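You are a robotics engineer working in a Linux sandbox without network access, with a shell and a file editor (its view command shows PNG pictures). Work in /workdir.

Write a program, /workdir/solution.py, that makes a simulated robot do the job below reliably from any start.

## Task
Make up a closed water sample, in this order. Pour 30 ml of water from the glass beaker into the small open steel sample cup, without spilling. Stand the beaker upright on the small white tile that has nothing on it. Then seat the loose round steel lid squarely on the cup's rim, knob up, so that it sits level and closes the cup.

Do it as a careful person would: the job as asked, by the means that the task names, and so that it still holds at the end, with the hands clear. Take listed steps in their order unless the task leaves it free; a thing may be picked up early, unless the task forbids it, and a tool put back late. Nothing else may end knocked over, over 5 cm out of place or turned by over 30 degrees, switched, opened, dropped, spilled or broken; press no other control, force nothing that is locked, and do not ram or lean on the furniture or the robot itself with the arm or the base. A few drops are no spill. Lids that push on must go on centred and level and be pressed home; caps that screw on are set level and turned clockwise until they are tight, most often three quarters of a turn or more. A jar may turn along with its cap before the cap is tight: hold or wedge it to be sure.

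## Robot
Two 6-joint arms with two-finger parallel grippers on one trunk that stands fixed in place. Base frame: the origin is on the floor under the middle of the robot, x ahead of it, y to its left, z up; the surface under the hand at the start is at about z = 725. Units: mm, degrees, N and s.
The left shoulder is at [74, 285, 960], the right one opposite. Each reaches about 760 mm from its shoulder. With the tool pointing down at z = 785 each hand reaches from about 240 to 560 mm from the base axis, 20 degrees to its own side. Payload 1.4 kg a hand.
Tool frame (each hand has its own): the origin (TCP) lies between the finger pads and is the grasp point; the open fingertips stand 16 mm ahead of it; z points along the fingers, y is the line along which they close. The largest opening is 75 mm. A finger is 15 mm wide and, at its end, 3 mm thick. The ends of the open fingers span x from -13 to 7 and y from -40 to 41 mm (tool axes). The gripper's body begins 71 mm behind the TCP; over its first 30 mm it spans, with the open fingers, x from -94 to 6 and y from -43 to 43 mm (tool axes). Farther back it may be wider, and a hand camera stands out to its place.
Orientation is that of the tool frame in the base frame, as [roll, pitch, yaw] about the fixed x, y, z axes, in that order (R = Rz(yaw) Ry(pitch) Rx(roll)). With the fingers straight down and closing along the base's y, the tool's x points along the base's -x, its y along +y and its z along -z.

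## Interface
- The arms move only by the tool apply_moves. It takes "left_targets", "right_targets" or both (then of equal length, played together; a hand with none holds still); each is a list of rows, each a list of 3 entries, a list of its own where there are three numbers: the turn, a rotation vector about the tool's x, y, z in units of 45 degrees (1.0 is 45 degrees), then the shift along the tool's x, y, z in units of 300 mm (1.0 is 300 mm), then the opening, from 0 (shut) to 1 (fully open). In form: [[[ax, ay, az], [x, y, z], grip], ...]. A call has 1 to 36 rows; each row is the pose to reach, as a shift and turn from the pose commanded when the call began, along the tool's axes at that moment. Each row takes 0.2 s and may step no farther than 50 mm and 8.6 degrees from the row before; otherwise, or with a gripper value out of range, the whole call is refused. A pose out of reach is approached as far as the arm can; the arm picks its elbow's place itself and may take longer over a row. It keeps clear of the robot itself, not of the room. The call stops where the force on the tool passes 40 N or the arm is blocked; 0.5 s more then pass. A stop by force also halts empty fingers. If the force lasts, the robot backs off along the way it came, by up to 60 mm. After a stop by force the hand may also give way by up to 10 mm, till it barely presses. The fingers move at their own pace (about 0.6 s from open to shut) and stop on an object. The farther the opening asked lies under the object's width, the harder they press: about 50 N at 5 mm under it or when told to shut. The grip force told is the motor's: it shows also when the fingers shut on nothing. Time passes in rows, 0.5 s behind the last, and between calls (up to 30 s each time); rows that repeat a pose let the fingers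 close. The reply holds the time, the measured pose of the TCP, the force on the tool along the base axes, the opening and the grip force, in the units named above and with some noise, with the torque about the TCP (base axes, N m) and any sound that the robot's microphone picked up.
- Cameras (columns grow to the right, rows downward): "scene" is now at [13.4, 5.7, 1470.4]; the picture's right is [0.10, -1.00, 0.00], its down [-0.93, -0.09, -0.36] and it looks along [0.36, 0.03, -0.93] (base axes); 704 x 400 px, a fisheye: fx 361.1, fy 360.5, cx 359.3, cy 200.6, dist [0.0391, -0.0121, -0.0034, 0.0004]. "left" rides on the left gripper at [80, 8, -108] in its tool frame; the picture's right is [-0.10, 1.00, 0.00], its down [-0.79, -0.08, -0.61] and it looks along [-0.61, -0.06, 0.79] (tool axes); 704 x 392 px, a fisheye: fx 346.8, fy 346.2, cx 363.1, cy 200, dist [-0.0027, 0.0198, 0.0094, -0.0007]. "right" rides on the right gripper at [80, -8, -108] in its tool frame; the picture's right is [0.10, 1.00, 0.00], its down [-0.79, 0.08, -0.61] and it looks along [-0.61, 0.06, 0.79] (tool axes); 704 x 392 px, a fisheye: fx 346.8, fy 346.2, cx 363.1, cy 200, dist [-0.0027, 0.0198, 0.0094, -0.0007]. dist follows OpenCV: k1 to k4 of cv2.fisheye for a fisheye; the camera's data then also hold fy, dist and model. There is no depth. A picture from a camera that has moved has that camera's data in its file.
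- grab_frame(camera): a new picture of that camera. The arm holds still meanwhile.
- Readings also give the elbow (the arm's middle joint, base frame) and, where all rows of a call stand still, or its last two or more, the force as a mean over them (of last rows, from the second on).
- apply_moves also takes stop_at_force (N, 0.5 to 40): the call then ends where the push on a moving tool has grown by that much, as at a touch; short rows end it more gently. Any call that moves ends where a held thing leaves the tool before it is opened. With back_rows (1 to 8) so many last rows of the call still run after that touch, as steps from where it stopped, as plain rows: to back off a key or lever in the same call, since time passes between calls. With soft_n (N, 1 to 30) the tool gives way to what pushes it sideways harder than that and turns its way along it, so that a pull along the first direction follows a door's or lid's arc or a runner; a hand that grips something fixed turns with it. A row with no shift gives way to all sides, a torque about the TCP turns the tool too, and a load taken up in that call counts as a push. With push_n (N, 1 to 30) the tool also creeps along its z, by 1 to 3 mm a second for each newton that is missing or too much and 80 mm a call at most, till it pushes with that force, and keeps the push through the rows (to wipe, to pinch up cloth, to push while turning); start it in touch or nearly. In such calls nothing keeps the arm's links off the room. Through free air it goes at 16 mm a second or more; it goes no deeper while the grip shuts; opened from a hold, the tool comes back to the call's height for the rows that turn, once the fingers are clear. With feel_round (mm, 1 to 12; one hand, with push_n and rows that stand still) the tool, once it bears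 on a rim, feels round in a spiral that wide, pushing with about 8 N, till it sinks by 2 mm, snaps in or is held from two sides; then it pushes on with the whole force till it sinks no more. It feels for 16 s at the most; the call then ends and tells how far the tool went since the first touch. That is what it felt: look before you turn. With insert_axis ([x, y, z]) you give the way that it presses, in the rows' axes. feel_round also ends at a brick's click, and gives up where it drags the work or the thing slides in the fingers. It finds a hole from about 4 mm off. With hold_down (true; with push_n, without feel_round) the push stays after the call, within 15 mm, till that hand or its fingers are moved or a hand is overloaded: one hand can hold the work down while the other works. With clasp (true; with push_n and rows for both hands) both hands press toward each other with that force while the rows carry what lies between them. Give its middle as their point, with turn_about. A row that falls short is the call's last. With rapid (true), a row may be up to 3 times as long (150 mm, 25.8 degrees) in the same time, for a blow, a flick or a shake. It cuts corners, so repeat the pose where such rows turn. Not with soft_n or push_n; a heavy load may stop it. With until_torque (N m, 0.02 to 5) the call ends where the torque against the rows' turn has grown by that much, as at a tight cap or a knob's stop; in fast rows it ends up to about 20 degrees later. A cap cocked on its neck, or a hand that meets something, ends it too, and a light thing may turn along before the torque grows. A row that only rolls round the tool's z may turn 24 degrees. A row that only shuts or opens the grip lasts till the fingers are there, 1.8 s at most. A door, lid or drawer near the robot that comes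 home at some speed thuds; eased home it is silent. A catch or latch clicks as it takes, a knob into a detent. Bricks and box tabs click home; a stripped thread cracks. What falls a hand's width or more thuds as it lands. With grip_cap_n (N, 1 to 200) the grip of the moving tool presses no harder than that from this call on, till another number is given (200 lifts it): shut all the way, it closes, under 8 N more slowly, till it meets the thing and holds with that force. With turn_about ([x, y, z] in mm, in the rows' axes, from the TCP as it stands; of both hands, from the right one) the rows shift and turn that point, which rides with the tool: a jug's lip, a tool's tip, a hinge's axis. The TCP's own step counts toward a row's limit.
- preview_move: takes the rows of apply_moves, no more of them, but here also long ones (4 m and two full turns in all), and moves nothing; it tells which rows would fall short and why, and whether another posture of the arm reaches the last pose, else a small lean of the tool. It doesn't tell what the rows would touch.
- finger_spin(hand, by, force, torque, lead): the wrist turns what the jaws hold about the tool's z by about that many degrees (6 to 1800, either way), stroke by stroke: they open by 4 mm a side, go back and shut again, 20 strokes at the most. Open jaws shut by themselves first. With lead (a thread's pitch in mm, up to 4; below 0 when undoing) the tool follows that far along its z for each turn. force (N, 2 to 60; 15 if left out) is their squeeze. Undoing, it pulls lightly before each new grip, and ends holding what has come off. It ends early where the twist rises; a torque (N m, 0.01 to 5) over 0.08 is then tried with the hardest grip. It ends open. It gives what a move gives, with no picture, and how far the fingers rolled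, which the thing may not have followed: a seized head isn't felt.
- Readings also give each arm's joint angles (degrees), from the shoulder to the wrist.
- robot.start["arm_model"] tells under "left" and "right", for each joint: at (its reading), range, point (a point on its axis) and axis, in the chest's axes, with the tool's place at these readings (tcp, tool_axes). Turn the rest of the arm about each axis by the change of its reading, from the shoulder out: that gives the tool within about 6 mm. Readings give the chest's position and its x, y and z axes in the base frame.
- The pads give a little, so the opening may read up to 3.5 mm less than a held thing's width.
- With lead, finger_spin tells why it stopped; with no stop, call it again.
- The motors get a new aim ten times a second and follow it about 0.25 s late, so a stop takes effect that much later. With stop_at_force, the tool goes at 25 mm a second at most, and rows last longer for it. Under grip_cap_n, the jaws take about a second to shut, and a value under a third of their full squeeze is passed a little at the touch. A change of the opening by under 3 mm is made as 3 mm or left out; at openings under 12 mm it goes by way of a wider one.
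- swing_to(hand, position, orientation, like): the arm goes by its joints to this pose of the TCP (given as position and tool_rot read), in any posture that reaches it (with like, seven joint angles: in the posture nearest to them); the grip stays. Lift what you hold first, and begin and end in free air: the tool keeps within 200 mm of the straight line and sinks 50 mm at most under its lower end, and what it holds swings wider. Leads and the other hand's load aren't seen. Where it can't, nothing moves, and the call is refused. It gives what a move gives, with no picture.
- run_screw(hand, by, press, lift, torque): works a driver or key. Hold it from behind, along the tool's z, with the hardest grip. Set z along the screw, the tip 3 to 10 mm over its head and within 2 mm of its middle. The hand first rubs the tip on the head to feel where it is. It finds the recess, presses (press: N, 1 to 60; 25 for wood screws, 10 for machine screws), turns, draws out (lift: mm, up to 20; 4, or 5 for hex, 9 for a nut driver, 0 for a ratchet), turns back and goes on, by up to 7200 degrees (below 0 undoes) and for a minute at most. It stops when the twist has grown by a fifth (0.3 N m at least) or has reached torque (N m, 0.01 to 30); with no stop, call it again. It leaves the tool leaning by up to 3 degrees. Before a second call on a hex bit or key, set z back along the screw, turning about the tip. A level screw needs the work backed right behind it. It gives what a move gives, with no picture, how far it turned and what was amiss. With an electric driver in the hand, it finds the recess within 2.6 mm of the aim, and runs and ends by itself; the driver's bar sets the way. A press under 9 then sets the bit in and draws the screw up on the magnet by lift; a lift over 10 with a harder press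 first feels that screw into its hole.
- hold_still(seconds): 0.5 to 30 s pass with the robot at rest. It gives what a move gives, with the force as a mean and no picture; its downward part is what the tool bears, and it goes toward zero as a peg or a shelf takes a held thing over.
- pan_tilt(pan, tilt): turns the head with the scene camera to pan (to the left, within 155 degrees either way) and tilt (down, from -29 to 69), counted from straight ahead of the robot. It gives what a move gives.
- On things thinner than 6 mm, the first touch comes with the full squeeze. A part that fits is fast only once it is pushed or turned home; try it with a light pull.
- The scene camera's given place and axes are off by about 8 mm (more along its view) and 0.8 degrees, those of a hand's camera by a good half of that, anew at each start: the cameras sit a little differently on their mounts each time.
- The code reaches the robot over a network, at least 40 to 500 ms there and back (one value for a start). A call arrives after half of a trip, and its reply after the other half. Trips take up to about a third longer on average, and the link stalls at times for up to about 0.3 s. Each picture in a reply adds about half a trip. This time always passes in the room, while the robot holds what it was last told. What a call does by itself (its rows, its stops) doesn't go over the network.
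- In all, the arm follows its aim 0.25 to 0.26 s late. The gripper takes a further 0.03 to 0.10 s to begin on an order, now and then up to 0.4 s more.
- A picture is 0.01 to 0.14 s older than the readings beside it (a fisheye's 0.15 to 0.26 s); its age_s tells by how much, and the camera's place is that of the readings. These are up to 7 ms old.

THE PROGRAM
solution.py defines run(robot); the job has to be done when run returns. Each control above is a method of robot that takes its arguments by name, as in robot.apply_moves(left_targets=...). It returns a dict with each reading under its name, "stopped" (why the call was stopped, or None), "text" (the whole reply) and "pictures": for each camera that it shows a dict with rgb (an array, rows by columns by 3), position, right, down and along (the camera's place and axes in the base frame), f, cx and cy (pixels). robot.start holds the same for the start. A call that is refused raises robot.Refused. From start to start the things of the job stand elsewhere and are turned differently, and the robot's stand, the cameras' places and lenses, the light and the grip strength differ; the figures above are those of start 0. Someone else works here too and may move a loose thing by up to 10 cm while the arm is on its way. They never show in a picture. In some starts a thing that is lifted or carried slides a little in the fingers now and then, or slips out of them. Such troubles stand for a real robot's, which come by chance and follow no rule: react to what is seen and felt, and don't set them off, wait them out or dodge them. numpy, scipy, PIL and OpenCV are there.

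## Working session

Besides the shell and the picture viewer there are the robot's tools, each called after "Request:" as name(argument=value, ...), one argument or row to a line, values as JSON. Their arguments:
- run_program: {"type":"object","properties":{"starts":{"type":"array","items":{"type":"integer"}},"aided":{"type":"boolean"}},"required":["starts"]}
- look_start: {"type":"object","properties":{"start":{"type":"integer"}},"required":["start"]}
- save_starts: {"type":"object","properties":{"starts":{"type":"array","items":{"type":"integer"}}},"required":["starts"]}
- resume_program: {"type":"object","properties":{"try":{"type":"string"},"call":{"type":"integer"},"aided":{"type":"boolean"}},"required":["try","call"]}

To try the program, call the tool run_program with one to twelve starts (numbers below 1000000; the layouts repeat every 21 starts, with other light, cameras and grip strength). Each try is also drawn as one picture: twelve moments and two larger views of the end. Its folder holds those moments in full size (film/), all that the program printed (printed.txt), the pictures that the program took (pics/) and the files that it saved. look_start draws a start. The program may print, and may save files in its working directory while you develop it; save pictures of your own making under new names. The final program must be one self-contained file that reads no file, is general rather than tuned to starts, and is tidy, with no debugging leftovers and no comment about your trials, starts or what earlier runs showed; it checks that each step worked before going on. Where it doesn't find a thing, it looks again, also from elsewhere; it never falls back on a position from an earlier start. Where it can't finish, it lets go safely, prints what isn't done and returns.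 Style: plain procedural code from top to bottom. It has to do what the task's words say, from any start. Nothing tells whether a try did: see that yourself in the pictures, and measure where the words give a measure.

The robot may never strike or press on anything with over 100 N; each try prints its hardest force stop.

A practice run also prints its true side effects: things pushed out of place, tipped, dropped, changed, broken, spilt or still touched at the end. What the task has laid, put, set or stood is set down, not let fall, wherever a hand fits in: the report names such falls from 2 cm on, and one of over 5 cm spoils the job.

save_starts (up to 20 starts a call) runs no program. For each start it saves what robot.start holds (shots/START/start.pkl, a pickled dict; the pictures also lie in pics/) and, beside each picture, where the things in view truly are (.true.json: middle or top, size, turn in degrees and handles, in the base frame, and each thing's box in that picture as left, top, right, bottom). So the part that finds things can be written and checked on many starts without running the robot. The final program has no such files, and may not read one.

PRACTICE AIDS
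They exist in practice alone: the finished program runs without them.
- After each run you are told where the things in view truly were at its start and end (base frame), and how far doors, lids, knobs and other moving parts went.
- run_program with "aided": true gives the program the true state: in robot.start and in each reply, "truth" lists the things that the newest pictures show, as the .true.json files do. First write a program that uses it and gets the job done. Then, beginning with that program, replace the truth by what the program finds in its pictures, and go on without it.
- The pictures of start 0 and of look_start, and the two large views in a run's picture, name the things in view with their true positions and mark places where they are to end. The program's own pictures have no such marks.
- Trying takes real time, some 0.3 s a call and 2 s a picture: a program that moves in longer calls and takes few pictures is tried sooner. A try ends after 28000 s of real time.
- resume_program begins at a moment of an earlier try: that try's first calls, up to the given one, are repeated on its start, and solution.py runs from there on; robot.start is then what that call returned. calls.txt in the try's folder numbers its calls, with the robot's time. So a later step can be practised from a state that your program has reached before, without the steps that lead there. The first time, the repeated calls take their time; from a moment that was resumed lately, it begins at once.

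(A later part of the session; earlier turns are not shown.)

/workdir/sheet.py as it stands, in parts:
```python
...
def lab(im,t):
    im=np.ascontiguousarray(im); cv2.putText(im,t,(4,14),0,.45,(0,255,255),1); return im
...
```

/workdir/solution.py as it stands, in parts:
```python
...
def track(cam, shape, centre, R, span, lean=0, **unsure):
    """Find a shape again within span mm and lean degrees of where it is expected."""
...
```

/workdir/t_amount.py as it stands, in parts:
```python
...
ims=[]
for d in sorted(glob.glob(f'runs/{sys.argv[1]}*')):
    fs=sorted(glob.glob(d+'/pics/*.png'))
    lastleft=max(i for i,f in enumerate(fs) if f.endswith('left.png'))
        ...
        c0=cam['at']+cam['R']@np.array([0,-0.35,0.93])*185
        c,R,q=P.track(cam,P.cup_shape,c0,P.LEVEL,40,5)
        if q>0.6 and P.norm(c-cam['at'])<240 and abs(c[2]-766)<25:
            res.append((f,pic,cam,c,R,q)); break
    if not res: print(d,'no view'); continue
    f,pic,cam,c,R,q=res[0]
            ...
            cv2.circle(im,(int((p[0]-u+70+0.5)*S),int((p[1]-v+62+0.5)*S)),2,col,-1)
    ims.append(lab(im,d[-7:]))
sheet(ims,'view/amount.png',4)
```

View /workdir/view/s.png

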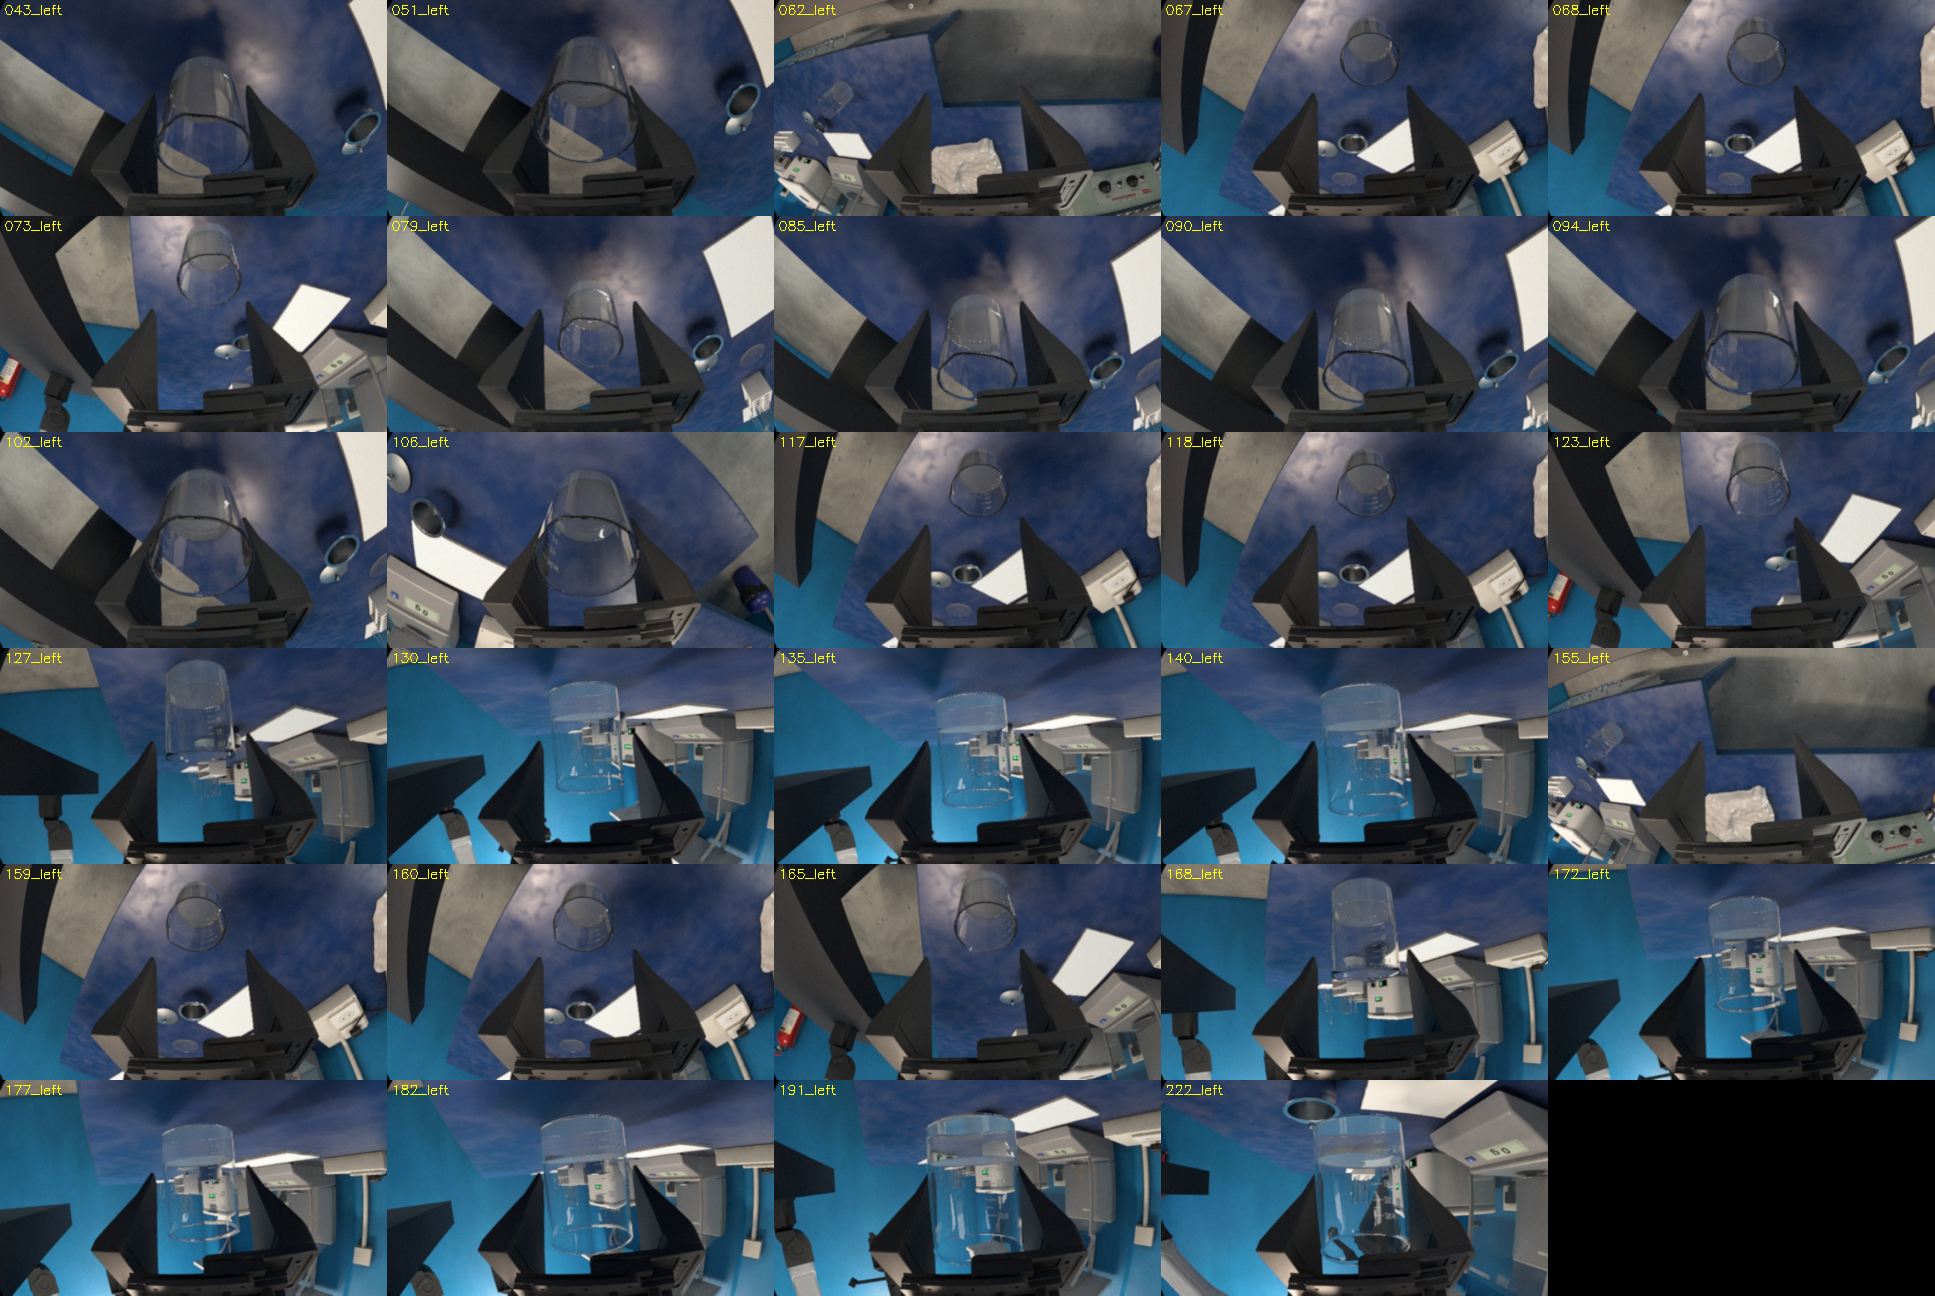

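View /workdir/view/lids040.png

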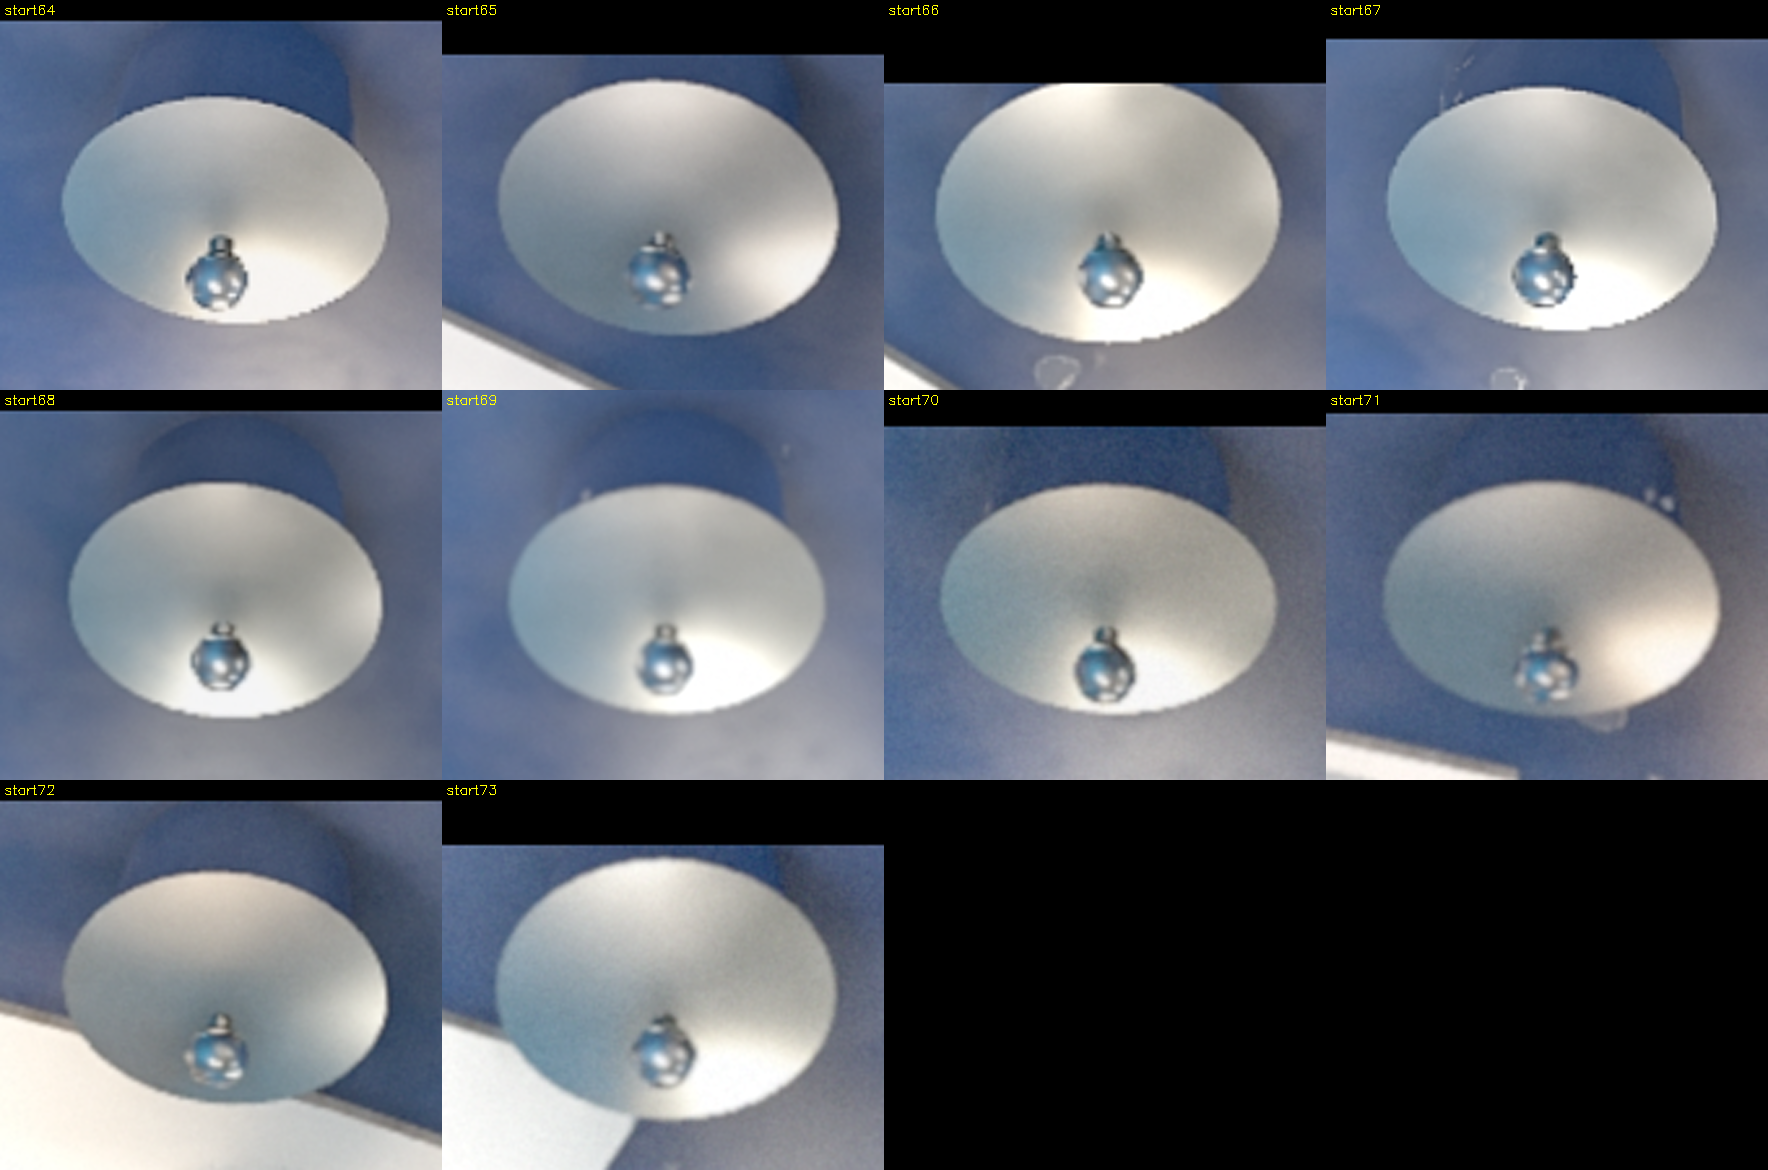

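```bash
cd /workdir; nproc; python3 - <<'EOF'
s=open('t_amount.py').read()
s=s.replace("ims=[]\nfor d in sorted(glob.glob(f'runs/{sys.argv[1]}*')):","def one(d):")
s=s.replace("print(d,'no view'); continue","print(d,'no view'); return None")
s=s.replace("    ims.append(lab(im,d[-7:]))\nsheet(ims,'view/amount.png',4)","    return lab(im,d[-7:])\nfrom multiprocessing import Pool\ncv2.setNumThreads(1)\nwith Pool(4) as p: ims=[i for i in p.map(one,sorted(glob.glob(f'runs/{sys.argv[1]}*')),1) if i is not None]\nsheet(ims,'view/amount.png',4)")
s=s.replace("P.track(cam,P.cup_shape,c0,P.LEVEL,40,5)","P.track(cam,P.cup_shape,c0,P.LEVEL,40,0)\n        c,R,q=P.track(cam,P.cup_shape,c,P.LEVEL,6,5)")
open('t_amount.py','w').write(s)
EOF
rm view/amount.png; OMP_NUM_THREADS=1 timeout 560 python3 t_amount.py 040; cmp solution.py runs/040_start64/solution.py && echo "solution.py unchanged since run 040"
```

```text
2
runs/040_start66 225_right.png q 0.79 elev 52 ml 31.3 Done: 30 ml 
runs/040_start70 258_right.png q 0.88 elev 42 ml 29.2 Done: 29 ml 
runs/040_start67 161_right.png q 0.83 elev 52 ml 32.3 Done: 32 ml 
runs/040_start69 235_right.png q 0.89 elev 50 ml None Done: 30 ml 
runs/040_start72 334_right.png q 0.79 elev 48 ml 30.5 Done: 30 ml 
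runs/040_start65 234_right.png q 0.74 elev 53 ml None Done: 29 ml 
runs/040_start68 206_right.png q 0.83 elev 49 ml 30.8 Done: 29 ml 
runs/040_start73 226_right.png q 0.73 elev 51 ml None Done: 30 ml 
runs/040_start64 288_right.png q 0.85 elev 44 ml 32.6 Done: 31 ml 
runs/040_start71 213_right.png q 0.69 elev 45 ml 31.5 Done: 32 ml 
solution.py unchanged since run 040
```

View /workdir/view/amount.png

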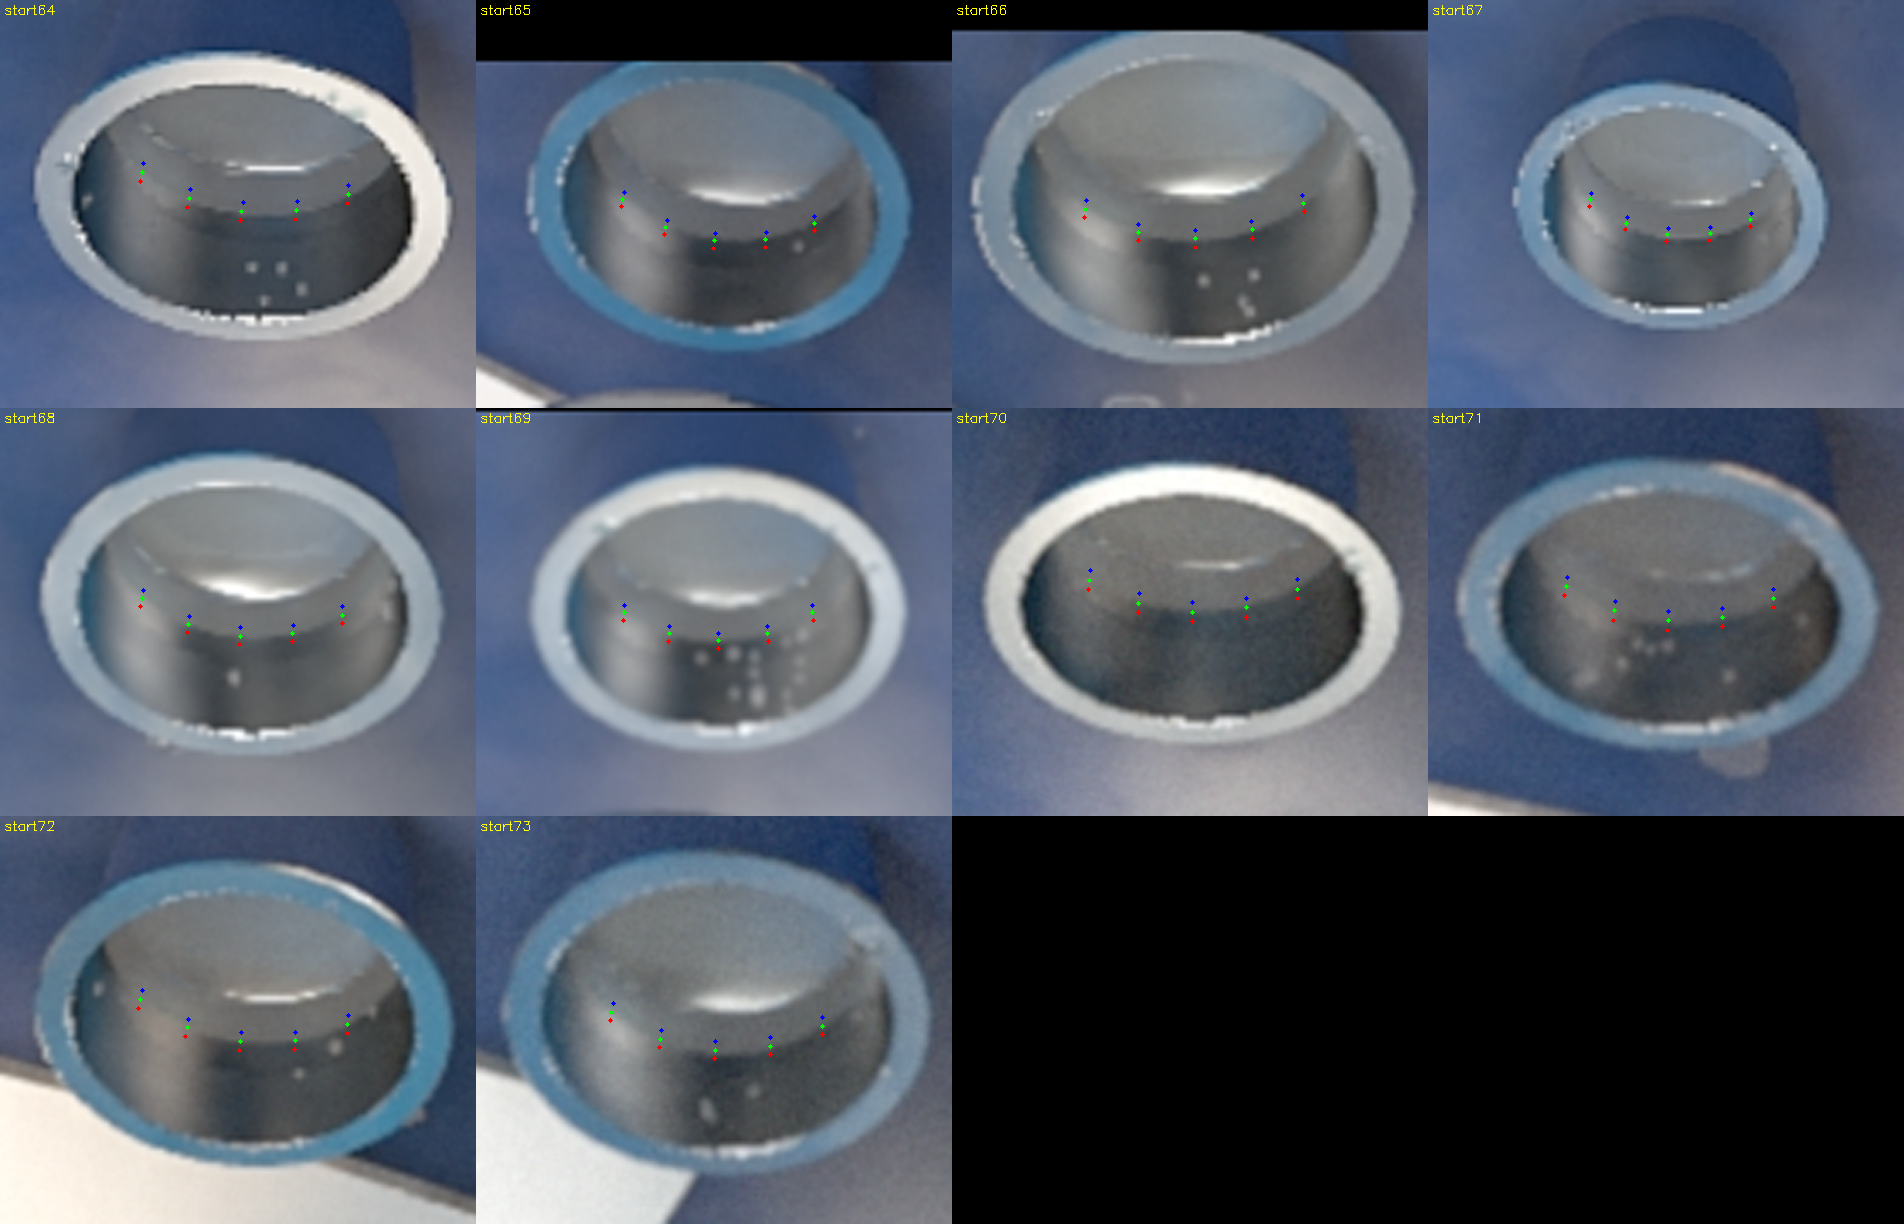

